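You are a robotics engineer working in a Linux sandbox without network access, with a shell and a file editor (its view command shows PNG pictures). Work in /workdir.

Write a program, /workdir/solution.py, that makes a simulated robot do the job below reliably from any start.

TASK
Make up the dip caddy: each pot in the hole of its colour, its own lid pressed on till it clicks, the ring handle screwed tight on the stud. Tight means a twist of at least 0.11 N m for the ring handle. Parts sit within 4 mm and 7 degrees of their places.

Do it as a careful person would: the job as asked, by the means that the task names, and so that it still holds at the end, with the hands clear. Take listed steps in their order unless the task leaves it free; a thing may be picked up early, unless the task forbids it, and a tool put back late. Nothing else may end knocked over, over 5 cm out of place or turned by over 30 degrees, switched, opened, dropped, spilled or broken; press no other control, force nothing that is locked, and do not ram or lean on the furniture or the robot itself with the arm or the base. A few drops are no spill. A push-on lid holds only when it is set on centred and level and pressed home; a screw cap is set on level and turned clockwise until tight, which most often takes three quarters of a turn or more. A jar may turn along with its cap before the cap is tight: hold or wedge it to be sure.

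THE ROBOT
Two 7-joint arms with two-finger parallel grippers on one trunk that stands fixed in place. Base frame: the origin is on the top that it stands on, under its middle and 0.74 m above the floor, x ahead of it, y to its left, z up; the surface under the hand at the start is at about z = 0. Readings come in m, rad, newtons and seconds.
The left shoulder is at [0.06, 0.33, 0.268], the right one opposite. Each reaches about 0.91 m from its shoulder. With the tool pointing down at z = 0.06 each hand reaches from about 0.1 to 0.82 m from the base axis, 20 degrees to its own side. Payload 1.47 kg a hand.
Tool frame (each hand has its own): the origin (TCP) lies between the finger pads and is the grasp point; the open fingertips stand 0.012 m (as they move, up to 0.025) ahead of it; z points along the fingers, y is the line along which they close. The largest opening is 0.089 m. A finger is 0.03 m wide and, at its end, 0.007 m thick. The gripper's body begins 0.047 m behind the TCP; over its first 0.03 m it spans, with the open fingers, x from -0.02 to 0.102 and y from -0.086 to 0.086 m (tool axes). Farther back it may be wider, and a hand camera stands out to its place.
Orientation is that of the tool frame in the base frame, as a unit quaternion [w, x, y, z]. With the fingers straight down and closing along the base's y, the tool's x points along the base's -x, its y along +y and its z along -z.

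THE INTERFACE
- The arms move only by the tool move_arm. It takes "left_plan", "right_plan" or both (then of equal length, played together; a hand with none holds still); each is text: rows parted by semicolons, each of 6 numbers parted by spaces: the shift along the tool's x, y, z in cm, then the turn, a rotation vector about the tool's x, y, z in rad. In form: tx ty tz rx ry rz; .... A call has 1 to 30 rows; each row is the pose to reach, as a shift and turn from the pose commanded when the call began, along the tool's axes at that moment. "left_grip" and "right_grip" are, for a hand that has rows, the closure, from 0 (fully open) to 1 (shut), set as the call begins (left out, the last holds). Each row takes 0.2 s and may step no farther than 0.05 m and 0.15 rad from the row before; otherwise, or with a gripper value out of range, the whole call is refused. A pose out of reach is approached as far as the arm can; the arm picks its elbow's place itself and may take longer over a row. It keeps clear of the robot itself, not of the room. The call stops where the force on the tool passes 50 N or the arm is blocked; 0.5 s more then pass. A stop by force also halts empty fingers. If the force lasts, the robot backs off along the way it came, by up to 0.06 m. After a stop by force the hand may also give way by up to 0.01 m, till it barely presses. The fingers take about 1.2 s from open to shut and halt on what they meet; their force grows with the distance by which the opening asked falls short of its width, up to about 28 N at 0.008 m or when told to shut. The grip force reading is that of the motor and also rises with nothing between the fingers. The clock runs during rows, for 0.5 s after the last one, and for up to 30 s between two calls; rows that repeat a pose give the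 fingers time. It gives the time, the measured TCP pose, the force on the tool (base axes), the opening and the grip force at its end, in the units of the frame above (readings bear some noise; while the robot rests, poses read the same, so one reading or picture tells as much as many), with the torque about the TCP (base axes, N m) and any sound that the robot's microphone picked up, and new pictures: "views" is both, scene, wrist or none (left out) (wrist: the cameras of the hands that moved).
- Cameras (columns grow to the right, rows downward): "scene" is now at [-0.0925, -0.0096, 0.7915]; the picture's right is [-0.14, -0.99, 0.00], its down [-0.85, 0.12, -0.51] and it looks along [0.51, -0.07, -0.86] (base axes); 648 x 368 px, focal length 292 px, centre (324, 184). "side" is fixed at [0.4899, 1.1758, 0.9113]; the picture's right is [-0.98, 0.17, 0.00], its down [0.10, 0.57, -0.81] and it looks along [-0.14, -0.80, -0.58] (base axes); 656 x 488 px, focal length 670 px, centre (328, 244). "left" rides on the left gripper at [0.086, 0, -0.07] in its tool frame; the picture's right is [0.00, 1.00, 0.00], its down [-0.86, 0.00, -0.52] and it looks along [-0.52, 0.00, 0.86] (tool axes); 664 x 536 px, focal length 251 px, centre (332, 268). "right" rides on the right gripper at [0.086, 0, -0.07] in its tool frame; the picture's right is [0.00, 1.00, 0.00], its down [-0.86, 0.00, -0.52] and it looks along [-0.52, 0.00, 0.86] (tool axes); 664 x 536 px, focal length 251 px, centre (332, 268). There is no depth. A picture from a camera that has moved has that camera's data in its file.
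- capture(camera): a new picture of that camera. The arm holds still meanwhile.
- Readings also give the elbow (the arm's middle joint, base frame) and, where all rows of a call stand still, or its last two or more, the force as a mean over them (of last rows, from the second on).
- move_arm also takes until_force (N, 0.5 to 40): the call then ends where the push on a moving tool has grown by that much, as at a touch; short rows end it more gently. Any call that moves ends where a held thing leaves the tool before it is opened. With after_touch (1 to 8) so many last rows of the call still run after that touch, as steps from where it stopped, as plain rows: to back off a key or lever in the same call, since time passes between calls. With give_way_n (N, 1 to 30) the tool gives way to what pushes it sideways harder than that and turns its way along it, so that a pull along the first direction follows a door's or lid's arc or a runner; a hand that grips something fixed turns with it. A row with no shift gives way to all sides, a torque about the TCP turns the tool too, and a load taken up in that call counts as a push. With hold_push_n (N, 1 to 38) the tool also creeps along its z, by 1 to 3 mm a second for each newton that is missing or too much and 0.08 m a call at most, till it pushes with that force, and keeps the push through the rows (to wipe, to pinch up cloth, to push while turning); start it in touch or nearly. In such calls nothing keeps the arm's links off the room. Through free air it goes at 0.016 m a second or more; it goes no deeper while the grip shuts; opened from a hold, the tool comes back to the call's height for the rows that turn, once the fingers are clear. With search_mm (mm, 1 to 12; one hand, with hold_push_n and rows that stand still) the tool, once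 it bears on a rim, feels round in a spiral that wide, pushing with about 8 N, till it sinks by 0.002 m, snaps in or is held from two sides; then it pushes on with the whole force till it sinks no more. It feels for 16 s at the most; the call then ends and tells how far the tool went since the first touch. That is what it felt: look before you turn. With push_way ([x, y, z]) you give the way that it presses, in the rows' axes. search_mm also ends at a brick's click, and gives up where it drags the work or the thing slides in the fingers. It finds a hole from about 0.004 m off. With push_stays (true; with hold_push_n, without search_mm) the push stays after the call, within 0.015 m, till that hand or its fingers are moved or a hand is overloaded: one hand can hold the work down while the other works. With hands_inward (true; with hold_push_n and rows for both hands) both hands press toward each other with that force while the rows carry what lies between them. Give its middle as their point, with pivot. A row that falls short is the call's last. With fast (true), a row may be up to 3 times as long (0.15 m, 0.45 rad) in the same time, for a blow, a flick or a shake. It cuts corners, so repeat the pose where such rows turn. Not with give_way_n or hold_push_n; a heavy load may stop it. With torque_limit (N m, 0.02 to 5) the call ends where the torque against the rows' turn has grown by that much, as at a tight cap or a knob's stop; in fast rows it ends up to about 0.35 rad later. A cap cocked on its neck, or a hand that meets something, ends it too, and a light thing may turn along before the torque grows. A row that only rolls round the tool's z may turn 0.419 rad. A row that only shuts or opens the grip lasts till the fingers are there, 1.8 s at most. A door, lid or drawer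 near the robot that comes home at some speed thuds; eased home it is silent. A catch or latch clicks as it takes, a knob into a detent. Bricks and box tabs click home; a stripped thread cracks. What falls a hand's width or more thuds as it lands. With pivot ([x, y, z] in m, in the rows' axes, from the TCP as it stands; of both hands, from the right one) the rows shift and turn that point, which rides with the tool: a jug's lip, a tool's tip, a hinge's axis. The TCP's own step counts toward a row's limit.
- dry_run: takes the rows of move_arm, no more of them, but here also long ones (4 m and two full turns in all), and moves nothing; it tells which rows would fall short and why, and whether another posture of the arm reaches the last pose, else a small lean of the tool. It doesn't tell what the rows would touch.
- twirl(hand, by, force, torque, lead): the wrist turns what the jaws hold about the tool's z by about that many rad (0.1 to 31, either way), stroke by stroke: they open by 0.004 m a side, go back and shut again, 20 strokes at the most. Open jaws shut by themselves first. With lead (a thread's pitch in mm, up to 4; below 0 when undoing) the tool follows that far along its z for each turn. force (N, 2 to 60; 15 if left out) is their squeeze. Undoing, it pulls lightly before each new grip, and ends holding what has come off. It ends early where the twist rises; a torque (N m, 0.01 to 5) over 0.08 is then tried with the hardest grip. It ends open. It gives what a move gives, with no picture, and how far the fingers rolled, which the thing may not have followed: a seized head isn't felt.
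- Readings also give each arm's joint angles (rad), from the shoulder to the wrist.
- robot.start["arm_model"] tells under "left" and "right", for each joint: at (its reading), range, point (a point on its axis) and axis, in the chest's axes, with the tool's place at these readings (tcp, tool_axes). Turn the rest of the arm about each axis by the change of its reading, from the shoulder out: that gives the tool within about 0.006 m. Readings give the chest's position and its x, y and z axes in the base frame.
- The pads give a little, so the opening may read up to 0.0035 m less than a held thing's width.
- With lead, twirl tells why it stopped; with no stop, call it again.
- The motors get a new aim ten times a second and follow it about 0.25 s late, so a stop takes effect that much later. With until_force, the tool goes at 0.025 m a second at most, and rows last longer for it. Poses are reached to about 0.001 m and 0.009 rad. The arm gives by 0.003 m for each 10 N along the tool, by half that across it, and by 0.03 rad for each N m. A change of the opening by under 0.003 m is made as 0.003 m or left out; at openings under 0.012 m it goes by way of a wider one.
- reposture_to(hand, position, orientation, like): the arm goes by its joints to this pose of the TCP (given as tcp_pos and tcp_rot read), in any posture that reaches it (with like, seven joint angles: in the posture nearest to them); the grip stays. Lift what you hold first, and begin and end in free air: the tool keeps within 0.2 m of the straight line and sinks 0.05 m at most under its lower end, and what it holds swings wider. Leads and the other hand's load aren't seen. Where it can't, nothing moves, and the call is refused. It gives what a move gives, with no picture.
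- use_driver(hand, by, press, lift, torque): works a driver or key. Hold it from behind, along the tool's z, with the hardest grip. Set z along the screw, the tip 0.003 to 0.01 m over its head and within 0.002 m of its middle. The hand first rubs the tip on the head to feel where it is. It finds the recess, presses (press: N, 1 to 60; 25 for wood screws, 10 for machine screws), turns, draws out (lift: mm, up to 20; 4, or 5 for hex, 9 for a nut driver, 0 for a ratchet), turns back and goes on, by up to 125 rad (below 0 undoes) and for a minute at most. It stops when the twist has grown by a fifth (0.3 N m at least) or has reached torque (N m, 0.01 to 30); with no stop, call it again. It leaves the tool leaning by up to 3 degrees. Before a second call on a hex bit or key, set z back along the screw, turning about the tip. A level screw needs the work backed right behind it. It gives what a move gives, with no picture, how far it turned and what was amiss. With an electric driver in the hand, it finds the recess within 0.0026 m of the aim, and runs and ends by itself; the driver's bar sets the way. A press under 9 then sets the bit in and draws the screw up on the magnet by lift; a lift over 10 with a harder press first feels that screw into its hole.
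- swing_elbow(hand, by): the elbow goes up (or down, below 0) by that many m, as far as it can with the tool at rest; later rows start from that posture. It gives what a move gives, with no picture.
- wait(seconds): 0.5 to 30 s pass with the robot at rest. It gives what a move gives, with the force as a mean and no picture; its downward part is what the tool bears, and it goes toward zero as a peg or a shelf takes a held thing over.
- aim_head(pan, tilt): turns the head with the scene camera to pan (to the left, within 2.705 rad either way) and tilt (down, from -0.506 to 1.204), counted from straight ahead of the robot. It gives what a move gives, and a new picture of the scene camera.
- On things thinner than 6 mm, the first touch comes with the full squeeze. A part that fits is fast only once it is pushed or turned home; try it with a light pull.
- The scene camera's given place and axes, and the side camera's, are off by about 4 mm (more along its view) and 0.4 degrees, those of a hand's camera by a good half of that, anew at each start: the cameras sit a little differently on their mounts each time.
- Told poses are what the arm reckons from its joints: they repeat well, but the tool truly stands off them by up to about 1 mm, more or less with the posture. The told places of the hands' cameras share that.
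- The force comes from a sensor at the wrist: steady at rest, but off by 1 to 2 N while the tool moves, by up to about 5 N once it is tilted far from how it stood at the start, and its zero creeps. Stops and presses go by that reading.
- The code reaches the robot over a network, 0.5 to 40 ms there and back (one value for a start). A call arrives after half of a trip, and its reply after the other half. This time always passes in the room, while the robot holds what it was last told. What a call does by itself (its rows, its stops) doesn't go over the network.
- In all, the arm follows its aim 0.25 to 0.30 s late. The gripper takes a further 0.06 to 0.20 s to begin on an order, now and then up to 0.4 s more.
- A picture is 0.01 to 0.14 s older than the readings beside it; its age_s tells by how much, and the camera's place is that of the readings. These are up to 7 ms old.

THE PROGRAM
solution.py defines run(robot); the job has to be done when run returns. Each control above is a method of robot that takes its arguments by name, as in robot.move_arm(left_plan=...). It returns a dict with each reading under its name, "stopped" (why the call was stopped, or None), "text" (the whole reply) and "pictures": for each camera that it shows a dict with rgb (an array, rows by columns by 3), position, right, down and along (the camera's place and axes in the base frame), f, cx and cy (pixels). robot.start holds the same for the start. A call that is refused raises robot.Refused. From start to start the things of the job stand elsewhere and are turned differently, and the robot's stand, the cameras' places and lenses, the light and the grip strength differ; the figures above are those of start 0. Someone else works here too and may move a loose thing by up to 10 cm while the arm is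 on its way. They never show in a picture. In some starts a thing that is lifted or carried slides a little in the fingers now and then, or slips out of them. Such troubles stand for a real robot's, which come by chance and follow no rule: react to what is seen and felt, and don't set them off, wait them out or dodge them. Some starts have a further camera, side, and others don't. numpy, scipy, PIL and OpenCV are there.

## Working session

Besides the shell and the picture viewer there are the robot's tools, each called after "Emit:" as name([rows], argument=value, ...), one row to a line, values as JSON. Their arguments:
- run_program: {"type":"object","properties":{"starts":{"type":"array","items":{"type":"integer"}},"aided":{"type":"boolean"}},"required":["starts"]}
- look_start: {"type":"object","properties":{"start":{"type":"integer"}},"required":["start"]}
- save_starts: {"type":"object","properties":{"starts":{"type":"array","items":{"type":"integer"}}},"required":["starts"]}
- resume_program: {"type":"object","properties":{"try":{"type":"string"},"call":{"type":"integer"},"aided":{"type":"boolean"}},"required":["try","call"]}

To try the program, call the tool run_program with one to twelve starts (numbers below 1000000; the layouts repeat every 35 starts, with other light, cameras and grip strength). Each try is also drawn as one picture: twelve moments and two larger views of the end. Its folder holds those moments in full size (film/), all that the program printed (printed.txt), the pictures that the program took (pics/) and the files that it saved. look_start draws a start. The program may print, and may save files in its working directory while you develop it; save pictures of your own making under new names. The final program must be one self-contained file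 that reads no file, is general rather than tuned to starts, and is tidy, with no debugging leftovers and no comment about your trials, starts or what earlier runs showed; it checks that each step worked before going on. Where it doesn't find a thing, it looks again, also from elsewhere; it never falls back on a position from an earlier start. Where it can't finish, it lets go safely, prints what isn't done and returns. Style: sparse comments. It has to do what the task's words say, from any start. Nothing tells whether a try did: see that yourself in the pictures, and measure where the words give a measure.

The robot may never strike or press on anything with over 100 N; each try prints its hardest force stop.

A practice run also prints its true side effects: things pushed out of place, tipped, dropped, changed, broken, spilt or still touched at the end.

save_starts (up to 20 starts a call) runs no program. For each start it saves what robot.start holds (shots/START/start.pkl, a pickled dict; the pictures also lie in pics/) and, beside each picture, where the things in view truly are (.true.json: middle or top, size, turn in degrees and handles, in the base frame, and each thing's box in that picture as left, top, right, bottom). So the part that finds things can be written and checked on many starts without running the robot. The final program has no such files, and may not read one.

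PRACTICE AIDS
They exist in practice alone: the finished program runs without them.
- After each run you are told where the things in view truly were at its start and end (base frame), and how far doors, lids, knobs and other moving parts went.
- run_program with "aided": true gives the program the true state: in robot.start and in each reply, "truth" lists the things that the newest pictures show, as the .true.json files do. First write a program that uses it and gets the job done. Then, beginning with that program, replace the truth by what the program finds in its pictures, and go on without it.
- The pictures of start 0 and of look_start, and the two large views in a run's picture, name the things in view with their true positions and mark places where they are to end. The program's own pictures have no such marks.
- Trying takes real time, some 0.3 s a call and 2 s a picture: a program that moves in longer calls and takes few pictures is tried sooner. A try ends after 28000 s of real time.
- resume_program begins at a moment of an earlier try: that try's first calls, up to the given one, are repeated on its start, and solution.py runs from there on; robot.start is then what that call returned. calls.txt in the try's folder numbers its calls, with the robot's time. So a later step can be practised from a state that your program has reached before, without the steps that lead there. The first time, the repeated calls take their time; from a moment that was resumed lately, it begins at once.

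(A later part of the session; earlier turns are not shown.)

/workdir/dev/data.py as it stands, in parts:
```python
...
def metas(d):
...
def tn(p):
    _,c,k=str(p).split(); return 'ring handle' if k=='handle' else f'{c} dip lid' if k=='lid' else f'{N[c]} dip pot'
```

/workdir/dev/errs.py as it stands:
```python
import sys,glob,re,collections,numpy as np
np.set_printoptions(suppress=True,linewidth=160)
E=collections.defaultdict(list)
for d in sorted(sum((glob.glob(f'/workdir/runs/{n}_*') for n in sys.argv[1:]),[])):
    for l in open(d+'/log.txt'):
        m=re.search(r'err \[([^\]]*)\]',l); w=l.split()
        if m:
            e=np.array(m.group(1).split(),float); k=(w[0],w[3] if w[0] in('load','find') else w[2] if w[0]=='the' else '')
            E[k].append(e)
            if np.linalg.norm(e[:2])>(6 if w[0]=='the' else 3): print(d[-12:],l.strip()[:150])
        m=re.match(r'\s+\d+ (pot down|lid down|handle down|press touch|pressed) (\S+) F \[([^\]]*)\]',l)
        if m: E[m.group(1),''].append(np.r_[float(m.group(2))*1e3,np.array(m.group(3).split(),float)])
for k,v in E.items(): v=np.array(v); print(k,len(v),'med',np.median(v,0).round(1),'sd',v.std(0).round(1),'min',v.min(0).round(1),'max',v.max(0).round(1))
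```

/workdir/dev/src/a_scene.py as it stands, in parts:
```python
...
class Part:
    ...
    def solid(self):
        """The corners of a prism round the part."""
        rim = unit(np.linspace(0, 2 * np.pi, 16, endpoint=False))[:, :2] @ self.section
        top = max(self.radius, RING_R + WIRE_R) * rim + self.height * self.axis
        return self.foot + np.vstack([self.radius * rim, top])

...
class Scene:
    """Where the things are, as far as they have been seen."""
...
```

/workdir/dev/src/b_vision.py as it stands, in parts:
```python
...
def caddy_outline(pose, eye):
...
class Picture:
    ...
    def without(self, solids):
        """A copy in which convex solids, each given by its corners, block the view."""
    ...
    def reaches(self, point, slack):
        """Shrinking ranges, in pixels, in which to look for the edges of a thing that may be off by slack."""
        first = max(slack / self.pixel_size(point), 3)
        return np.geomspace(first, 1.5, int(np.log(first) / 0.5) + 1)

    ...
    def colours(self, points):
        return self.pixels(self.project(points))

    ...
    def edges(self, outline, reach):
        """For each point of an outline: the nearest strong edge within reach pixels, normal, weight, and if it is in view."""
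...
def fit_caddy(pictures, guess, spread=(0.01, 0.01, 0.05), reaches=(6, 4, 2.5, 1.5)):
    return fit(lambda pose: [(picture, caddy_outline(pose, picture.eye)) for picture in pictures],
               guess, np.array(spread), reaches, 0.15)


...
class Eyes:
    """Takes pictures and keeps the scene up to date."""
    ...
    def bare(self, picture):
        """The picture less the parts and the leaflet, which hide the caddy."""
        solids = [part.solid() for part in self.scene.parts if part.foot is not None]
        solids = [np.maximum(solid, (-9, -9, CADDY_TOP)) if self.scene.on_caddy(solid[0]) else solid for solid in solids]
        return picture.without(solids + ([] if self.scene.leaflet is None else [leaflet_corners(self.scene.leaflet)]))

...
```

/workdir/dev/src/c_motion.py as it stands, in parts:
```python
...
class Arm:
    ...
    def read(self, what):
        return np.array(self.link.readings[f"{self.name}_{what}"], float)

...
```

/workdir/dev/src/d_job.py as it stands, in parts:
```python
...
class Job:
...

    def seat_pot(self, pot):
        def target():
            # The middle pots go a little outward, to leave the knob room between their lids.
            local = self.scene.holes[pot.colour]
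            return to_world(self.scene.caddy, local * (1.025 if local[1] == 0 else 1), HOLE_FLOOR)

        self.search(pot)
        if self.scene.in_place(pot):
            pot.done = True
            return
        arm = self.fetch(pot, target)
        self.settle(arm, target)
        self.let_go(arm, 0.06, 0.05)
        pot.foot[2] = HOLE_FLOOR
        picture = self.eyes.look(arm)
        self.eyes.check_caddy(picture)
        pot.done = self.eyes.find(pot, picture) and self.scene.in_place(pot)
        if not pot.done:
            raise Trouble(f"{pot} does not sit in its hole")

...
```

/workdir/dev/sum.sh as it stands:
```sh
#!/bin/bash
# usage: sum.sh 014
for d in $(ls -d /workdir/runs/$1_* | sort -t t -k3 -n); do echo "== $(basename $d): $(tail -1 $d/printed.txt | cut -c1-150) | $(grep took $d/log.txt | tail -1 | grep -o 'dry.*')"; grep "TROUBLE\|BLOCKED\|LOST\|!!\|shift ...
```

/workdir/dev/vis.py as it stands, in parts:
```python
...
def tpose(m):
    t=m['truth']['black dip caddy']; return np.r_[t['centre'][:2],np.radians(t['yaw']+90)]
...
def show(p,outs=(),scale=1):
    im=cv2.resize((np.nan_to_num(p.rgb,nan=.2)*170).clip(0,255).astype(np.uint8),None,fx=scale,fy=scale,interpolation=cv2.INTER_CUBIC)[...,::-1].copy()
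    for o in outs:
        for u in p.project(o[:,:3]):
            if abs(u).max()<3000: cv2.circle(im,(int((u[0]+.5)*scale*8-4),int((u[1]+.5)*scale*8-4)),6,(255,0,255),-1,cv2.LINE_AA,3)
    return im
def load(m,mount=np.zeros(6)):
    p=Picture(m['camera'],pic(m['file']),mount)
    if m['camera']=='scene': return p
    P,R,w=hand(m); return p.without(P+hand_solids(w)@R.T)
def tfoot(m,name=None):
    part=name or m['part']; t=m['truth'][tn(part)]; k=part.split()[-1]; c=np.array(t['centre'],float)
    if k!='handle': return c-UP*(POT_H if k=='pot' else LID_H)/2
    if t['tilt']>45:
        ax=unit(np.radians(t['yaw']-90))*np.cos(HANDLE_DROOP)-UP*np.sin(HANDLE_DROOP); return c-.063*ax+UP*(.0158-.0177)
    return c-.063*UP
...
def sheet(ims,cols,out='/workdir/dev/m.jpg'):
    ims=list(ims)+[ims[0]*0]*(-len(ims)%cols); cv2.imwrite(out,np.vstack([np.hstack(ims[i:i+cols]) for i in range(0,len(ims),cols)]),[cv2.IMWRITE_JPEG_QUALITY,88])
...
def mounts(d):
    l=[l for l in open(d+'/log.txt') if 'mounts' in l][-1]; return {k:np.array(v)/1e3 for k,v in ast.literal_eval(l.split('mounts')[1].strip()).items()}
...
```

```bash
cd /workdir; rm -rf dev/src_bak2; cp -r dev/src dev/src_bak2; dev/sum.sh 026 170 14; python3 dev/errs.py 026; for d in runs/026_*; do echo $d $(grep -c stroke $d/log.txt) $(grep stroke $d/log.txt | tail -1 | cut -c1-30) $(grep tighten $d/log.txt | awk '{printf "%.2f ", $3}'); done
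```

```text
== 026_start16: The caddy is made up. | dry 110 real 735
TROUBLE 528 s: the ring handle is not below the hand
== 026_start18: The caddy is made up. | dry 74 real 521
TROUBLE 156 s: the fingers did not shut on the green pot
TROUBLE 161 s: the green pot is not where it was
== 026_start21: The caddy is made up. | dry 76 real 613
TROUBLE 262 s: the white lid is not where it was
TROUBLE 266 s: the white lid is not where it was
== 026_start22: The caddy is made up. | dry 77 real 574
TROUBLE 118 s: the fingers did not get round the white pot
TROUBLE 121 s: the white pot is not where it was
TROUBLE 513 s: the ring handle is not where it was
== 026_start25: The caddy is made up. | dry 274 real 787
   !! 111.1 move_arm None stopped in row 3 (left hand): the held thing left the tool; the commanded pose is now the measured one
   LOST the white pot [0.371 0.194 0.105] 0.0431
TROUBLE 111 s: the white pot slipped out of the fingers
   BLOCKED 233 the right hand did not get there: it fell short goal r 0.53 b 85 z 0.11 tw -145 p -24
   WARN anchor moved [ 147.6 -781.1 1545.6]
   WARN anchor moved [ -147.2   781.2 -1547.8]
== 026_start27: The caddy is made up. | dry 434 real 679
== 026_start29: The caddy is made up. | dry 105 real 606
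TROUBLE 352 s: the green lid does not go into its place
== 026_start31: The caddy is made up. | dry 68 real 537
/026_start18 the white pot [0.1752 0.385  0.    ] err [ 1.2 -6.   0. ] tilt 0
/026_start18 load the brown pot moved [-2.3 -0.   2.2] err [-2.3  2.3 -2.2] tilt 0
/026_start18 load the ring handle moved [-0.1  0.4  1.8] err [-2.1 -2.6 -0.5] tilt 0
/026_start21 find the white lid True [ 0.4893 -0.2804  0.    ] moved [-70.6  18.3   0. ] err [ 7.3 -2.4  0. ] tilt 0
/026_start21 load the ring handle moved [-0.3 -0.1  1.4] err [-4.3 -1.1 -1.5] tilt 1
/026_start22 load the ring handle moved [-1.2 -0.5  3.5] err [-7.4 -1.1 -2.2] tilt 1
/026_start25 caddy [0. 0. 0.] err [ 148.3 -780.4]
/026_start29 load the ring handle moved [-0.9 -0.6  3.3] err [-4.2  4.1 -2. ] tilt 0
/026_start31 the brown pot [ 0.2959  0.3102 -0.    ] err [-2.1  7.2 -0. ] tilt 0
/026_start31 the yellow pot [0.074 0.218 0.   ] err [-5.  4.  0.] tilt 0
('the', 'pot') 60 med [0.2 0.  0. ] sd [0.9 1.6 0. ] min [-5. -6.  0.] max [1.4 7.2 0. ]
('the', 'lid') 60 med [ 0.1 -0.2  0. ] sd [0.6 0.8 0. ] min [-1.3 -1.3 -0. ] max [ 1.6  4.2 -0. ]
('the', 'handle') 10 med [ 0.2 -0.3  0. ] sd [0.7 1.1 0.4] min [-0.5 -2.7 -1. ] max [1.5 0.8 0. ]
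('find', 'pot') 101 med [ 0.1 -0.1  0. ] sd [0.5 0.5 0. ] min [-1.3 -1.4 -0. ] max [ 1.2  1.  -0. ]
('load', 'pot') 50 med [-0.3  0.4 -0.3] sd [0.6 0.8 0.6] min [-2.3 -1.4 -2.2] max [1.  2.8 1.1]
('caddy', '') 203 med [-0.1 -0.3] sd [10.4 54.6] min [  -1.1 -780.4] max [148.3   1.1]
('pot down', '') 48 med [-0.5  0.  -0.1  0.2] sd [0.5 0.4 0.3 0.4] min [-2.2 -0.8 -0.8 -0.5] max [0.7 0.9 0.6 1.4]
('find', 'lid') 99 med [0. 0. 0.] sd [0.9 0.6 0. ] min [-1.4 -2.4  0. ] max [7.3 2.  0. ]
('load', 'lid') 50 med [0.1 0.  0.3] sd [0.6 0.5 0.6] min [-2.7 -1.2 -1.8] max [1.3 1.1 2.6]
('lid down', '') 55 med [0.  0.1 0.1 0.7] sd [2.2 0.4 0.4 0.4] min [-1.1 -0.9 -1.  -0.4] max [8.8 0.8 0.8 1.3]
('press touch', '') 48 med [0.  0.  0.  0.8] sd [0.3 0.4 0.4 0.4] min [-0.6 -1.1 -1.3 -0.1] max [0.5 0.8 0.5 1.6]
('pressed', '') 48 med [-1.9 -2.8 -3.  20.2] sd [0.3 1.4 3.2 4.2] min [-2.4 -7.  -6.  12.8] max [-1.  -0.4  7.2 30.6]
('find', 'handle') 20 med [-0.3 -0.2  0. ] sd [0.8 1.1 0. ] min [-1.4 -2.5 -0. ] max [ 2.   1.4 -0. ]
('load', 'handle') 27 med [ 0.2 -0.2 -0.5] sd [2.  1.3 1.3] min [-7.4 -2.6 -4.3] max [1.1 4.1 0.3]
('handle down', '') 8 med [-0.5  0.2  0.  -1.8] sd [1.6 1.3 1.4 1.7] min [-4.3 -2.5 -2.3 -2.7] max [-0.1  2.3  1.7  2.2]
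runs/026_start16 6 748 stroke 18.62 stopped in 0.12 0.12 0.14 0.15 0.14 0.15 0.17 0.16 0.16 0.18 0.18 0.18 0.20 0.20 0.18 0.18 0.18 0.18 0.19 0.18 0.19 0.41
runs/026_start18 7 591 stroke 18.65 stopped in 0.08 0.13 0.11 0.12 0.13 0.12 0.15 0.14 0.14 0.16 0.14 0.16 0.16 0.14 0.17 0.16 0.15 0.19 0.39
runs/026_start21 7 664 stroke 18.66 stopped in 0.12 0.15 0.15 0.16 0.17 0.16 0.18 0.19 0.17 0.18 0.18 0.18 0.19 0.18 0.18 0.18 0.18 0.37
runs/026_start22 7 620 stroke 18.61 stopped in 0.11 0.13 0.16 0.15 0.15 0.17 0.17 0.16 0.19 0.19 0.18 0.20 0.20 0.18 0.20 0.20 0.18 0.20 0.21 0.19 0.24 0.50
runs/026_start25 7 718 stroke 18.63 stopped in 0.13 0.15 0.17 0.16 0.17 0.19 0.18 0.17 0.19 0.20 0.20 0.21 0.22 0.20 0.21 0.22 0.19 0.21 0.21 0.32
runs/026_start27 7 662 stroke 18.63 stopped in 0.10 0.14 0.15 0.16 0.14 0.17 0.16 0.17 0.19 0.19 0.18 0.18 0.18 0.17 0.20 0.19 0.18 0.19 0.19 0.35
runs/026_start29 7 640 stroke 18.61 stopped in 0.15 0.17 0.16 0.17 0.18 0.17 0.17 0.19 0.18 0.21 0.21 0.20 0.22 0.22 0.21 0.23 0.22 0.20 0.22 0.22 0.21 0.26
runs/026_start31 7 586 stroke 18.66 stopped in 0.12 0.14 0.15 0.17 0.05 0.18 0.18 0.17 0.19 0.20 0.18 0.20 0.20 0.19 0.19 0.19 0.19 0.34
```

```bash
cd /workdir && grep -n -B12 -A14 "anchor moved" runs/026_start25/log.txt | cut -c1-200 | head -70; echo; grep -n -B16 -A14 "TROUBLE" runs/026_start29/log.txt | cut -c1-200; echo; grep -n -B4 -A26 "TROUBLE" runs/026_start16/log.txt | cut -c1-200; cat dev/vis.py
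```

```text
41-   find the white pot True [0.373  0.0361 0.006 ] moved [-0.3  0.2  0. ] err [ 0.  -0.9  0. ] tilt 0
42-   find the red pot True [ 0.1382 -0.0226 -0.    ] moved [-0.   0.4 -0. ] err [ 0.2  0.4 -0. ] tilt 0
43-190 took the red pot left r 0.36 twist 48 pitch 0 w 0.0477 dry 35 real 209
44-   load the red pot moved [0.3 0.3 0. ] err [1.  0.8 0.6] tilt 0
45-   caddy [-0.2  0.1  0.3] err [0.5 0.8]
46-   196 pot down 0.0001 F [-0.4  0.3  0. ] M [-0.03 -0.01 -0.01]
47-   caddy [-0.2  0.1  0.1] err [0.5 0.8]
48-   find the red pot True [ 0.3748 -0.0441  0.006 ] moved [-0.5  0.1  0. ] err [-0.2  0.9  0. ] tilt 0
49-   BLOCKED 233 the right hand did not get there: it fell short goal r 0.53 b 85 z 0.11 tw -145 p -24
50-   find the green pot True [0.1049 0.2025 0.    ] moved [-0.1  1.7  0. ] err [-0.1  0.5  0. ] tilt 0
51-252 took the green pot right r 0.53 twist 35 pitch 48 w 0.0471 dry 176 real 360
52-   load the green pot moved [ 0.3  0.2 -0. ] err [-0.3 -0.5  0.5] tilt 0
53:   WARN anchor moved [ 147.6 -781.1 1545.6]
54-   caddy [0. 0. 0.] err [ 148.3 -780.4]
55-   load the green pot moved [ 0.3  0.1 -0.1] err [-0.1 -0.4  0.7] tilt 0
56:   WARN anchor moved [ -147.2   781.2 -1547.8]
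57-   caddy [0. 0. 0.] err [1.1 0.8]
58-   load the green pot moved [ 0.2  0.1 -0. ] err [ 0.7 -0.8  1.1] tilt 0
59-   caddy [-0.2 -0.5  1.8] err [0.9 0.3]
60-   284 pot down 0.0007 F [0.2 0.6 0.2] M [-0.03 -0.02 -0.03]
61-   caddy [-0.2 -0.4  1.7] err [0.9 0.4]
62-   find the green pot True [ 0.3755 -0.1245  0.006 ] moved [ 0.1 -0.3  0. ] err [ 0.5 -0.5  0. ] tilt 0
63-   find the orange pot True [0.187  0.2746 0.    ] moved [-0.2 -0.7  0. ] err [ 0.  -0.4  0. ] tilt 0
64-303 took the orange pot right r 0.62 twist 57 pitch 24 w 0.0477 dry 212 real 423
65-   load the orange pot moved [-0.   0.1  0.1] err [ 0.6  0.3 -0.3] tilt 0
66-   caddy [-0.2  0.   1.4] err [0.8 0.8]
67-   309 pot down -0.0002 F [0.4 0.3 0.1] M [-0.06  0.05  0.02]
68-   caddy [-0.2 -0.   1.7] err [0.9 0.8]
69-   find the orange pot True [0.2852 0.0355 0.006 ] moved [-0.3 -0.8  0. ] err [ 0.2 -0.5  0. ] tilt 0
70-   find the brown pot True [0.1594 0.1202 0.    ] moved [ 0.2 -0.5  0. ] err [0.4 0.2 0. ] tilt 0

71-   302 lid down -0.0004 F [-0.7  0.1  0.6] M [-0.02 -0.14  0.01]
72-   caddy [-0.2 -0.3  0.9] err [-0.3  0.1]
73-   find the red lid True [ 0.198  -0.0297  0.041 ] moved [-0.1  0.1  0. ] err [ 0.  -0.7  0. ] tilt 0
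74-   311 press touch -0.0003 F [-0.7  0.   1.2] M [-0.04 -0.1   0.  ]
75-   314 pressed -0.0019 F [-3.2 -3.5 22. ] M [-0.22 -0.03  0.  ]
76-   find the green lid True [ 0.2019 -0.3419 -0.    ] moved [-0.2 -0.1 -0. ] err [-0.1  0.1 -0. ] tilt 0
77-328 took the green lid right r 0.14 twist 5 pitch -12 w 0.055 dry 47 real 354
78-   load the green lid moved [ 2.5  0.8 -0.7] err [0.9 1.1 2.6] tilt 3
79-   caddy [-0.1 -0.7  0.4] err [-0.2 -0.3]
80-   336 lid down 0.0036 F [0.1 0.7 0.8] M [-0.08  0.05  0.01]
81-   338 lid down 0.0033 F [0.1 0.5 1. ] M [-0.06  0.04  0.  ]
82-   340 lid down 0.0064 F [0.1 0.8 0.1] M [-0.09  0.04  0.01]
83-   342 lid down 0.0088 F [ 0.4  0.6 -0.4] M [-0.1   0.05 -0.01]
84-   345 lid down 0.0085 F [0.5 0.7 0.2] M [-0.09  0.08 -0.01]
85-   347 lid down 0.0073 F [0.1 0.6 0.2] M [-0.06  0.01  0.01]
86-   350 lid down 0.0028 F [-0.9  0.3  1. ] M [-0.1   0.02  0.02]
87:TROUBLE 352 s: the green lid does not go into its place
88-   load the green lid moved [-2.2  0.1  7.6] err [-2.7  0.7 -1.8] tilt 3
89-   find the green lid True [0.2824 0.1701 0.    ] moved [ 2.7 -1.   0. ] err [ 0.4 -0.9  0. ] tilt 0
90-376 took the green lid right r 0.55 twist -6 pitch 0 w 0.055 dry 86 real 416
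91-   load the green lid moved [ 0.2  1.1 -0.5] err [ 0.3 -0.7 -0.3] tilt 0
92-   caddy [ 0.  -0.4  0.9] err [-0.1  0. ]
93-   382 lid down -0.0002 F [-0.7  0.5  0.8] M [-0.06 -0.12  0.  ]
94-   caddy [-0.  -0.5  1.1] err [-0.2 -0. ]
95-   find the green lid True [0.1967 0.0517 0.041 ] moved [ 0.   0.5 -0. ] err [-0.3 -0.3 -0. ] tilt 0
96-   390 press touch 0.0003 F [-0.3  0.4  1.1] M [-0.07 -0.09  0.01]
97-   393 pressed -0.0019 F [-1.2 -4.7 17.2] M [-0.24 -0.08  0.01]
98-   find the orange lid True [ 0.3909 -0.338   0.    ] moved [ 0.1 -0.3 -0. ] err [-0.1  0.   0. ] tilt 0
99-408 took the orange lid right r 0.33 twist 1 pitch 0 w 0.055 dry 90 real 453
100-   load the orange lid moved [-0.4  0.6  0.1] err [-0.3 -0.8 -0. ] tilt 0
101-   caddy [-0.1 -0.2  1.8] err [-0.3  0.2]

109-   find the yellow lid True [ 0.2975 -0.1503  0.041 ] moved [0.4 0.  0. ] err [-0.5  0.7  0. ] tilt 0
110-   516 press touch 0.0000 F [-0.2 -0.2  0.9] M [ 0.04 -0.02 -0.01]
111-   521 pressed -0.0024 F [-3.6 -0.9 23.3] M [-0.1   0.15 -0.01]
112-   find the ring handle False   
113:TROUBLE 528 s: the ring handle is not below the hand
114-STOCK 570 pics 9 caddy [ 0.2371 -0.0834  1.2356] leaflet [ 0.547 -0.038 -0.046] missing []
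115-      the white pot [ 0.1771 -0.0149  0.006 ] err [-0.9  2.1  0. ] tilt 0
116-      the red pot [ 0.2527 -0.0405  0.006 ] err [-0.3  0.5  0. ] tilt 0
117-      the green pot [ 0.3285 -0.0684  0.006 ] err [-0.5  0.6  0. ] tilt 0
118-      the orange pot [ 0.1481 -0.0986  0.006 ] err [0.1 0.4 0. ] tilt 0
119-      the brown pot [ 0.2223 -0.1263  0.006 ] err [-0.7  0.7  0. ] tilt 0
120-      the yellow pot [ 0.2971 -0.151   0.006 ] err [0.1 1.  0. ] tilt 0
121-      the white lid [ 0.1773 -0.0155  0.039 ] err [-0.7  1.5  0. ] tilt 0
122-      the red lid [ 0.2528 -0.0404  0.039 ] err [-0.2  0.6  0. ] tilt 0
123-      the green lid [ 0.329 -0.069  0.039] err [0. 0. 0.] tilt 0
124-      the orange lid [ 0.1481 -0.0984  0.039 ] err [0.1 0.6 0. ] tilt 0
125-      the brown lid [ 0.222  -0.1263  0.039 ] err [-1.   0.7  0. ] tilt 0
126-      the yellow lid [ 0.2975 -0.1503  0.039 ] err [0.5 1.7 0. ] tilt 0
127-      the ring handle [ 0.4353 -0.2958  0.0158] err [-0.5  0.8  0. ] tilt 97
128-      holes {'white': (0.044, 0.08), 'red': (0.044, 0.0), 'green': (0.044, -0.08), 'orange': (-0.044, 0.08), 'brown': (-0.044, 0.0), 'yellow': (-0.044, -0.08)} mounts {'left': [1.4, 0.3, 1.9, 2.4,
129-   find the ring handle True [ 0.4349 -0.296   0.0158] moved [-0.4 -0.2 -0. ] err [-0.9  0.6  0. ] tilt 97
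130-596 took the ring handle right r 0.42 twist 152 pitch 24 w 0.0081 dry 98 real 668
131-   load the ring handle moved [ 0.  0. -0.] err [0.2 0.1 0.1] tilt 97
132-   find the ring handle True [0.3322 0.1488 0.0158] moved [ 2.1  0.  -0. ] err [2.  0.7 0. ] tilt 97
133-621 took the ring handle right r 0.49 twist -1 pitch 48 w 0.0081 dry 101 real 695
134-   load the ring handle moved [ 0.3  0.  -0.1] err [-2.7  1.3 -0.9] tilt 1
135-   find the ring handle True [ 0.242   0.1159 -0.    ] moved [ 2.6 -0.3 -0. ] err [ 0.   0.9 -0. ] tilt 0
136-660 took the ring handle right r 0.48 twist 2 pitch 0 w 0.0055 dry 110 real 735
137-   load the ring handle moved [0.8 0.7 0.1] err [-0.   1.   0.1] tilt 0
138-   load the ring handle moved [-0.  0.  0.] err [ 0.5 -0.  -0.1] tilt 0
139-   caddy [-0.1  0.2  1.3] err [-0.5  0.3]
import sys,warnings; sys.path.insert(0,'/workdir/dev')
from data import *
for _p in ('a_scene','b_vision','c_motion'): exec(compile(open(f'/workdir/dev/src/{_p}.py').read(),_p,'exec'))
def tpose(m):
    t=m['truth']['black dip caddy']; return np.r_[t['centre'][:2],np.radians(t['yaw']+90)]
def hand(m):
    c=m['camera']; r=m['readings']; return np.array(r[c+'_tcp_pos']),Rot.from_quat(np.roll(r[c+'_tcp_rot'],-1)).as_matrix(),r[c+'_width']
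def show(p,outs=(),scale=1):
    im=cv2.resize((np.nan_to_num(p.rgb,nan=.2)*170).clip(0,255).astype(np.uint8),None,fx=scale,fy=scale,interpolation=cv2.INTER_CUBIC)[...,::-1].copy()
    for o in outs:
        for u in p.project(o[:,:3]):
            if abs(u).max()<3000: cv2.circle(im,(int((u[0]+.5)*scale*8-4),int((u[1]+.5)*scale*8-4)),6,(255,0,255),-1,cv2.LINE_AA,3)
    return im
def load(m,mount=np.zeros(6)):
    p=Picture(m['camera'],pic(m['file']),mount)
    if m['camera']=='scene': return p
    P,R,w=hand(m); return p.without(P+hand_solids(w)@R.T)
def tfoot(m,name=None):
    part=name or m['part']; t=m['truth'][tn(part)]; k=part.split()[-1]; c=np.array(t['centre'],float)
    if k!='handle': return c-UP*(POT_H if k=='pot' else LID_H)/2
    if t['tilt']>45:
        ax=unit(np.radians(t['yaw']-90))*np.cos(HANDLE_DROOP)-UP*np.sin(HANDLE_DROOP); return c-.063*ax+UP*(.0158-.0177)
    return c-.063*UP
def crop(p,outs,centre,half=45,scale=3):
    u=p.project(centre); im=cv2.copyMakeBorder(show(p,outs,scale),600,600,600,600,0); x,y=(u*scale).clip(-300,2300).astype(int)+600; h=half*scale
    return cv2.resize(im[y-h:y+h,x-h:x+h],(2*h,2*h))
def sheet(ims,cols,out='/workdir/dev/m.jpg'):
    ims=list(ims)+[ims[0]*0]*(-len(ims)%cols); cv2.imwrite(out,np.vstack([np.hstack(ims[i:i+cols]) for i in range(0,len(ims),cols)]),[cv2.IMWRITE_JPEG_QUALITY,88])
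import pickle,time
np.set_printoptions(suppress=True,linewidth=160)
MOUNTS=pickle.load(open('/workdir/dev/mounts.pkl','rb'))
def cal(m): return load(m,MOUNTS.get((m['file'].split('/pics')[0],m['camera']),np.zeros(6)))
import ast
def mounts(d):
    l=[l for l in open(d+'/log.txt') if 'mounts' in l][-1]; return {k:np.array(v)/1e3 for k,v in ast.literal_eval(l.split('mounts')[1].strip()).items()}
def at(d,clock):
    M=metas(d); m=min(M,key=lambda m:abs(m['readings']['clock']-clock)); return m,load(m,mounts(d)[m['camera']])
```

```bash
cd /workdir && cat > /tmp/v.py <<'E'
exec(open('/workdir/dev/vis.py').read())
d='/workdir/runs/026_start25'
M=[m for m in metas(d) if 252<m['readings']['clock']<285]
ims=[]
for m in M:
    p=load(m,mounts(d)[m['camera']]); print(m['camera'],m['tag'],m['readings']['clock'])
    im=show(p,[caddy_outline(tpose(m),p.eye)]); ims.append(cv2.resize(im,(664,536)))
sheet(ims[:6],3)
E
python3 /tmp/v.py; awk '$1>250 && $1<290' runs/026_start25/moves.txt | cut -c1-200
```

```text
right aim 258.4
scene aim 260.3
right aim 269.1
scene aim 270.7
right aim 279.1
251.2 right rows 1 tcp [0.1084, 0.1955, 0.0489] q [2.286, 0.607, -0.984, 2.318, 2.018, 0.956, -2.304] elbow [-0.0318, -0.1571, 0.4921] F [1.1, 0.7, 2.1] w 0.0471 
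252.3 right rows 3 tcp [0.1085, 0.1957, 0.1079] q [2.409, 0.419, -1.108, 2.337, 1.833, 0.84, -2.185] elbow [-0.013, -0.2009, 0.5262] F [0.4, 0.1, -0.8] w 0.0471 
258.4 right rows 25 tcp [0.368, -0.1191, 0.1052] q [1.831, 0.719, -0.808, 2.065, 2.705, -0.808, -0.991] elbow [0.0402, -0.1071, 0.464] F [0.1, 0.1, -0.7] w 0.0471 
266.9 right rows 27 tcp [0.4265, -0.6623, 0.1209] q [0.878, 0.963, -1.515, 2.536, 2.257, 0.712, -1.55] elbow [0.2548, -0.1769, 0.433] F [-0.1, 0.1, -0.6] w 0.0471 
269.1 right rows 8 tcp [0.5518, -0.7768, 0.106] q [0.346, 1.145, -1.257, 1.923, 2.164, 0.689, -1.337] elbow [0.3339, -0.284, 0.374] F [-0.6, 0.3, -1.0] w 0.0471 
277.3 right rows 27 tcp [0.4345, -0.1938, 0.1036] q [2.224, 0.815, -1.365, 2.59, 2.517, 0.026, -1.292] elbow [-0.033, -0.1239, 0.4611] F [0.1, 0.4, -0.9] w 0.0471 
279.1 right rows 6 tcp [0.3664, -0.1233, 0.1042] q [2.527, 0.773, -1.34, 2.608, 2.536, -0.113, -1.183] elbow [-0.085, -0.165, 0.469] F [-0.2, 0.4, -0.7] w 0.0471 
284.2 right rows 18 tcp [0.3671, -0.1238, 0.0549] q [2.674, 1.316, -1.134, 2.745, 2.059, 0.339, -0.22] elbow [-0.177, -0.157, 0.3211] F [0.2, 0.6, 0.2] w 0.0471 stopped in row 16 (right hand): the for
285.4 right rows 1 tcp [0.3672, -0.1238, 0.0548] q [2.674, 1.316, -1.134, 2.745, 2.059, 0.339, -0.22] elbow [-0.177, -0.157, 0.3211] F [0.0, 0.3, -0.3] w 0.06 
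286.4 right rows 2 tcp [0.3674, -0.1237, 0.1048] q [2.745, 1.157, -1.333, 2.817, 1.756, 0.271, -0.131] elbow [-0.1721, -0.1772, 0.3748] F [0.1, 0.3, -0.3] w 0.06 
288.8 right rows 1 tcp [0.3674, -0.1234, 0.1048] q [2.745, 1.159, -1.332, 2.817, 1.758, 0.271, -0.131] elbow [-0.1718, -0.177, 0.374] F [0.0, 0.5, -0.4] w 0.0633 
```

View /workdir/dev/m.jpg

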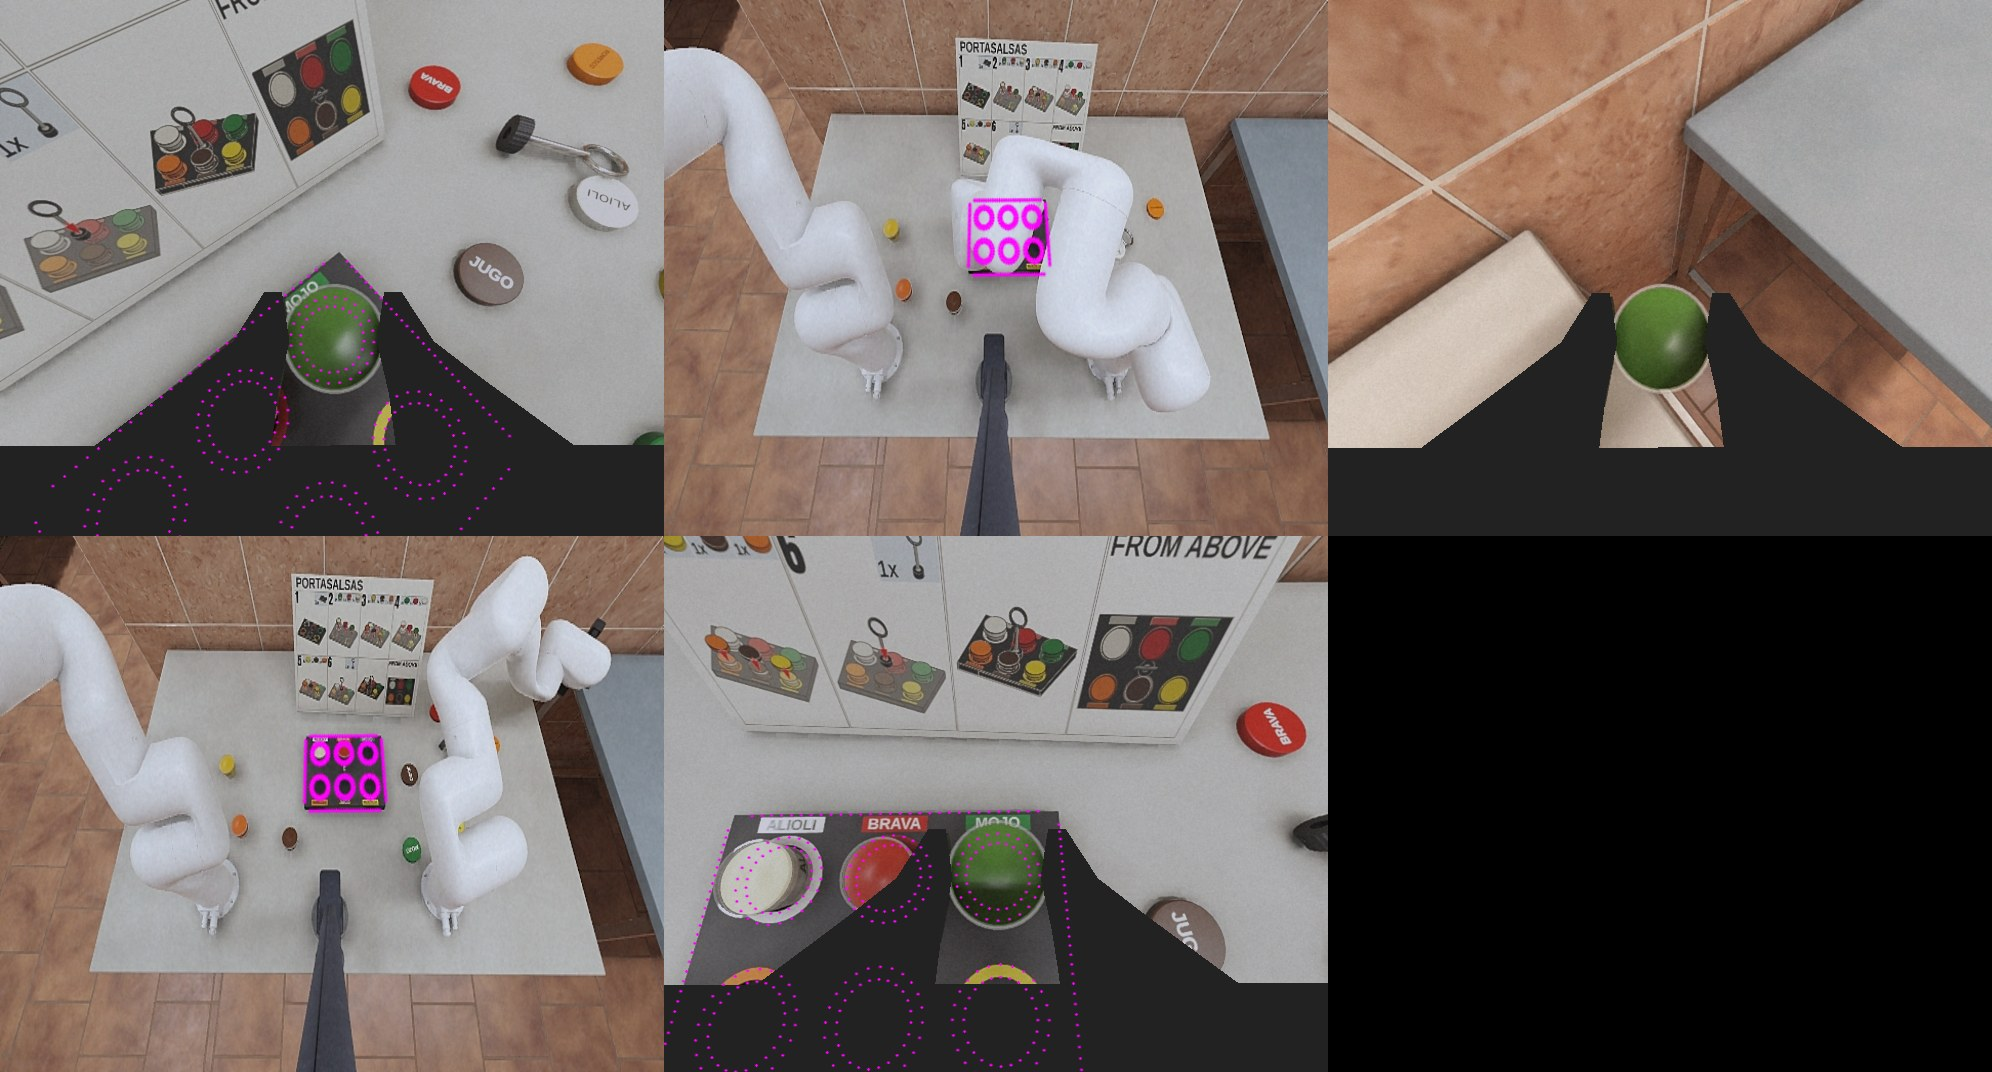

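```bash
cd /workdir && grep "took" runs/026_start27/log.txt | cut -c1-120; awk '{print $1}' runs/026_start27/dry.txt | uniq -c | awk '$1>3' | tr '\n' ';'; echo; cut -c1-210 runs/026_start27/dry.txt | awk 'NR%14==0' | head -30; grep took runs/026_start25/log.txt | cut -c1-120
```

```text
119 took the white pot left r 0.27 twist -5 pitch 0 w 0.0473 dry 22 real 142
143 took the red pot left r 0.30 twist 3 pitch 0 w 0.0473 dry 25 real 166
168 took the green pot left r 0.17 twist 3 pitch -12 w 0.0476 dry 28 real 190
195 took the orange pot left r 0.35 twist -4 pitch 0 w 0.0473 dry 31 real 216
217 took the brown pot left r 0.29 twist 0 pitch 0 w 0.0473 dry 34 real 238
236 took the yellow pot left r 0.35 twist 1 pitch -12 w 0.0476 dry 37 real 257
267 took the white lid right r 0.53 twist -99 pitch 0 w 0.0551 dry 41 real 286
308 took the red lid right r 0.50 twist 6 pitch 0 w 0.0545 dry 45 real 328
359 took the green lid right r 0.32 twist 7 pitch -12 w 0.0551 dry 393 real 433
394 took the orange lid right r 0.32 twist -5 pitch 0 w 0.0557 dry 397 real 474
434 took the brown lid right r 0.19 twist 31 pitch 0 w 0.0548 dry 419 real 527
472 took the yellow lid right r 0.20 twist 1 pitch -12 w 0.0551 dry 423 real 577
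507 took the ring handle right r 0.40 twist 9 pitch 0 w 0.0075 dry 427 real 620
533 took the ring handle right r 0.31 twist -93 pitch 55 w 0.0081 dry 430 real 646
567 took the ring handle left r 0.49 twist 8 pitch 0 w 0.0055 dry 434 real 679
    328 333;     18 418;
333 right r 0.46 b 74 z 0.06 tw 6 p 0 row 6, 7 (row 6: joint 1 at its end (1 is at the shoulder); short by 0.01 m and 0.0 rad; another posture of the arm reaches the last pose)
333 right r 0.46 b 74 z 0.06 tw 66 p 0 row 5, 6 (row 5: joint 1 at its end (1 is at the shoulder); short by 0.01 m and 0.07 rad; another posture of the arm reaches the last pose)
333 right r 0.46 b 74 z 0.06 tw 106 p 0 row 7 (row 7: joint 1 at its end (1 is at the shoulder); short by 0.076 m and 0.035 rad; another posture of the arm reaches the last pose)
333 right r 0.46 b 74 z 0.06 tw 46 p 0 row 5, 6 (row 5: joint 1 at its end (1 is at the shoulder); short by 0.01 m and 0.035 rad; another posture of the arm reaches the last pose)
333 right r 0.46 b 74 z 0.06 tw 66 p 0 row 7 (row 7: joint 1 at its end (1 is at the shoulder); short by 0.086 m and 0.0 rad; another posture of the arm reaches the last pose)
333 right r 0.46 b 74 z 0.06 tw -34 p 0 row 4, 5 (row 4: joint 1 at its end (1 is at the shoulder); short by 0.01 m and 0.035 rad; another posture of the arm reaches the last pose)
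333 right r 0.46 b 74 z 0.06 tw 46 p 0 row 6 (row 6: joint 1 at its end (1 is at the shoulder); short by 0.086 m and 0.0 rad; another posture of the arm reaches the last pose)
333 right r 0.46 b 74 z 0.06 tw 6 p 0 row 5, 6 (row 5: joint 1 at its end (1 is at the shoulder); short by 0.009 m and 0.052 rad; another posture of the arm reaches the last pose)
333 right r 0.46 b 74 z 0.06 tw -34 p 0 row 5 (row 5: joint 1 at its end (1 is at the shoulder); short by 0.086 m and 0.0 rad; another posture of the arm reaches the last pose)
333 right r 0.46 b 74 z 0.06 tw 106 p 0 row 5, 6 (row 5: joint 1 at its end (1 is at the shoulder); short by 0.01 m and 0.052 rad; another posture of the arm reaches the last pose)
333 right r 0.46 b 74 z 0.06 tw 6 p 0 row 6 (row 6: joint 1 at its end (1 is at the shoulder); short by 0.086 m and 0.0 rad; another posture of the arm reaches the last pose)
333 right r 0.46 b 74 z 0.06 tw 66 p 0 row 5, 6 (row 5: joint 1 at its end (1 is at the shoulder); short by 0.009 m and 0.017 rad; another posture of the arm reaches the last pose)
333 right r 0.46 b 74 z 0.06 tw 106 p 0 row 6 (row 6: joint 1 at its end (1 is at the shoulder); short by 0.086 m and 0.0 rad; another posture of the arm reaches the last pose)
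333 right r 0.46 b 74 z 0.06 tw 46 p 0 row 7, 8 (row 7: joint 1 at its end (1 is at the shoulder); short by 0.005 m and 0.052 rad; another posture of the arm reaches the last pose)
333 right r 0.46 b 74 z 0.06 tw 66 p 0 row 7 (row 7: joint 1 at its end (1 is at the shoulder); short by 0.086 m and 0.0 rad; another posture of the arm reaches the last pose)
333 right r 0.46 b 74 z 0.06 tw -34 p 0 row 6, 7 (row 6: joint 1 at its end (1 is at the shoulder); short by 0.01 m and 0.052 rad; another posture of the arm reaches the last pose)
333 right r 0.46 b 74 z 0.06 tw 46 p 0 row 9 (row 9: joint 1 at its end (1 is at the shoulder); short by 0.086 m and 0.0 rad; another posture of the arm reaches the last pose)
333 right r 0.46 b 74 z 0.06 tw 6 p 0 row 5, 6 (row 5: joint 1 at its end (1 is at the shoulder); short by 0.004 m and 0.017 rad; another posture of the arm reaches the last pose)
333 right r 0.46 b 74 z 0.06 tw -34 p 0 row 7 (row 7: joint 1 at its end (1 is at the shoulder); short by 0.086 m and 0.0 rad; another posture of the arm reaches the last pose)
333 right r 0.46 b 74 z 0.06 tw 106 p 0 row 10, 11 (row 10: joint 1 at its end (1 is at the shoulder); short by 0.009 m and 0.14 rad; another posture of the arm reaches the last pose)
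333 right r 0.46 b 74 z 0.06 tw 6 p 0 row 8 (row 8: joint 1 at its end (1 is at the shoulder); short by 0.086 m and 0.0 rad; another posture of the arm reaches the last pose)
333 right r 0.46 b 74 z 0.06 tw 66 p 0 row 10, 11 (row 10: joint 1 at its end (1 is at the shoulder); short by 0.01 m and 0.14 rad; another posture of the arm reaches the last pose)
333 right r 0.46 b 74 z 0.06 tw 106 p 0 row 13 (row 13: joint 1 at its end (1 is at the shoulder); short by 0.086 m and 0.0 rad; another posture of the arm reaches the last pose)
418 right r 0.19 b 44 z 0.02 tw -14 p 0 row 5 (row 5: the arm would meet the robot's body; short by 0.027 m and 0.0 rad; another posture of the arm reaches the last pose)
167 took the white pot left r 0.34 twist -6 pitch 0 w 0.0467 dry 32 real 186
190 took the red pot left r 0.36 twist 48 pitch 0 w 0.0477 dry 35 real 209
252 took the green pot right r 0.53 twist 35 pitch 48 w 0.0471 dry 176 real 360
303 took the orange pot right r 0.62 twist 57 pitch 24 w 0.0477 dry 212 real 423
324 took the brown pot right r 0.46 twist -3 pitch 0 w 0.0471 dry 215 real 447
354 took the yellow pot left r 0.28 twist -1 pitch 0 w 0.0471 dry 219 real 477
389 took the white lid right r 0.25 twist -28 pitch 0 w 0.0557 dry 223 real 513
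424 took the red lid right r 0.45 twist -8 pitch 0 w 0.0557 dry 227 real 554
459 took the green lid right r 0.12 twist 2 pitch -24 w 0.0557 dry 231 real 595
493 took the orange lid right r 0.42 twist 3 pitch 0 w 0.0553 dry 235 real 634
530 took the brown lid right r 0.28 twist 1 pitch 0 w 0.0557 dry 239 real 678
564 took the yellow lid right r 0.15 twist -7 pitch -24 w 0.0553 dry 267 real 723
596 took the ring handle right r 0.31 twist 58 pitch 55 w 0.008 dry 271 real 760
623 took the ring handle right r 0.59 twist -9 pitch 0 w 0.0055 dry 274 real 787
```

```bash
cd /workdir && cat dev/data.py; tail -5 dev/vis.py; cat > /tmp/v.py <<'E'
exec(open('/workdir/dev/vis.py').read())
import glob
rows=[]
for d in sorted(glob.glob('/workdir/runs/02[06]_*')):
    mo=mounts(d)
    for m in metas(d):
        if m['camera']=='scene' or m['tag'] not in('aim','seat_pot','press','_look2'): continue
        if m['tag']=='_look2': continue
        p=load(m,mo[m['camera']]); sc=Scene(); sc.caddy=tpose(m)
        for part in sc.parts:
            if tn(str(part)) in m['truth'] and part.kind!='handle': part.foot=tfoot(m,str(part))
        e=Eyes(None,sc)
        held=[x for x in sc.parts if str(x)==m['part'] and m['held'] and x.foot is not None]
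        if held: p=p.without([held[0].solid()]); held[0].foot=None
        v=e.bare(p); o=caddy_outline(sc.caddy,v.eye); reaches=v.reaches(np.r_[sc.caddy[:2],0],.0025)
        seen=v.edges(o,reaches[0])[3].mean()
        pose,match=fit_caddy([v],sc.caddy,(0.0015,0.0015,0.01),reaches)
        rows.append((seen,match,np.isfinite(v.colours(o[:,:3])[:,0]).mean(),d[-11:],m['readings']['clock'],m['tag']))
rows.sort()
for r in rows[:25]: print(np.round(r[:3],2),r[3:])
print(len(rows)); rows.sort(key=lambda r:r[1])
for r in rows[:15]: print(np.round(r[:3],2),r[3:])
E
time python3 /tmp/v.py
```

```text
import json, glob, os, numpy as np, cv2
from scipy.spatial.transform import Rotation as Rot
def pic(f):
    p=json.load(open(f[:-4]+'.json')); p['rgb']=cv2.imread(f)[...,::-1].copy(); return p
def metas(d):
    M=[json.loads(l) for l in open(d+'/meta.jsonl')]
    files=sorted((f for f in glob.glob(d+'/pics/*.png') if not os.path.basename(f).startswith('000')),key=lambda f:int(os.path.basename(f).split('_')[0]))
    k=0
    for m in M:
        c=m['camera']
        while True:
            f=files[k]; k+=1
            if not f.endswith(c+'.png'): continue
            if c=='scene': break
            R=Rot.from_quat(np.roll(m['readings'][c+'_tcp_rot'],-1)).as_matrix()
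            if np.linalg.norm(np.array(json.load(open(f[:-4]+'.json'))['position'])-m['readings'][c+'_tcp_pos']-R@[.086,0,-.07])<.008: break
        m['file']=f; m['tag']=m['tag'].replace('reach_for','grab')
    return M
RUNS=sorted(glob.glob('/workdir/runs/01[1-4]_*')); NEW=sorted(d for d in glob.glob('/workdir/runs/0[2-9]*_*') if os.path.exists(d+'/states'))
if __name__=='__main__':
    import collections
    for d in RUNS:
        m=metas(d); print(os.path.basename(d),len(m),end='; ')
    print(collections.Counter((x['tag'],x['held']) for x in m)); print(json.load(open(m[0]['file'][:-4]+'.json'))); print(m[20]['truth']['ring handle'])
N=dict(zip('white red green orange brown yellow'.split(),'garlic hot herb almond gravy mustard'.split()))
def tn(p):
    _,c,k=str(p).split(); return 'ring handle' if k=='handle' else f'{c} dip lid' if k=='lid' else f'{N[c]} dip pot'
import ast
def mounts(d):
    l=[l for l in open(d+'/log.txt') if 'mounts' in l][-1]; return {k:np.array(v)/1e3 for k,v in ast.literal_eval(l.split('mounts')[1].strip()).items()}
def at(d,clock):
    M=metas(d); m=min(M,key=lambda m:abs(m['readings']['clock']-clock)); return m,load(m,mounts(d)[m['camera']])
[0. 0. 0.] ('026_start25', 269.1, 'aim')
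[0.05 0.36 0.07] ('026_start25', 258.4, 'aim')
[0.13 0.86 0.17] ('020_start16', 341.0, 'seat_pot')
[0.13 0.87 0.15] ('020_start16', 334.9, 'aim')
[0.13 0.75 0.17] ('026_start25', 567.2, 'aim')
[0.15 0.68 0.18] ('020_start11', 422.0, 'aim')
[0.15 0.91 0.18] ('026_start27', 477.4, 'aim')
[0.15 0.97 0.23] ('026_start25', 286.4, 'seat_pot')
[0.16 0.85 0.19] ('026_start18', 443.6, 'aim')
[0.16 0.91 0.18] ('026_start16', 296.0, 'aim')
[0.17 0.94 0.19] ('026_start25', 279.1, 'aim')
[0.17 0.81 0.2 ] ('020_start18', 751.7, 'aim')
[0.17 0.87 0.27] ('026_start29', 486.0, 'press')
[0.18 0.89 0.21] ('026_start16', 302.3, 'seat_pot')
[0.18 0.81 0.24] ('026_start16', 469.2, 'aim')
[0.18 0.72 0.27] ('026_start21', 354.6, 'aim')
[0.19 0.82 0.24] ('020_start16', 507.4, 'aim')
[0.19 0.84 0.28] ('026_start25', 393.4, 'aim')
[0.19 0.88 0.22] ('026_start27', 484.8, 'press')
[0.19 0.82 0.29] ('020_start18', 640.3, 'aim')
[0.19 0.61 0.24] ('020_start10', 322.1, 'aim')
[0.19 0.85 0.25] ('020_start18', 758.8, 'press')
[0.19 0.92 0.3 ] ('020_start14', 264.2, 'press')
[0.19 0.7  0.24] ('026_start25', 462.0, 'aim')
[0.19 0.83 0.27] ('020_start10', 387.1, 'aim')
406
[0. 0. 0.] ('026_start25', 269.1, 'aim')
[0.05 0.36 0.07] ('026_start25', 258.4, 'aim')
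[0.27 0.61 0.34] ('026_start31', 292.5, 'aim')
[0.19 0.61 0.24] ('020_start10', 322.1, 'aim')
[0.54 0.62 0.59] ('020_start18', 229.9, 'seat_pot')
[0.24 0.63 0.28] ('026_start29', 411.1, 'aim')
[0.24 0.64 0.3 ] ('026_start27', 246.0, 'seat_pot')
[0.27 0.65 0.34] ('026_start22', 345.1, 'aim')
[0.29 0.65 0.36] ('026_start31', 300.0, 'press')
[0.25 0.66 0.3 ] ('026_start22', 450.7, 'aim')
[0.2  0.67 0.27] ('026_start18', 344.3, 'aim')
[0.25 0.67 0.34] ('020_start21', 366.9, 'aim')
[0.25 0.67 0.3 ] ('026_start31', 331.1, 'press')
[0.28 0.67 0.34] ('026_start25', 469.4, 'press')
[0.24 0.68 0.32] ('026_start29', 418.5, 'press')
real	0m41.664s
user	0m39.150s
sys	0m1.172s
```

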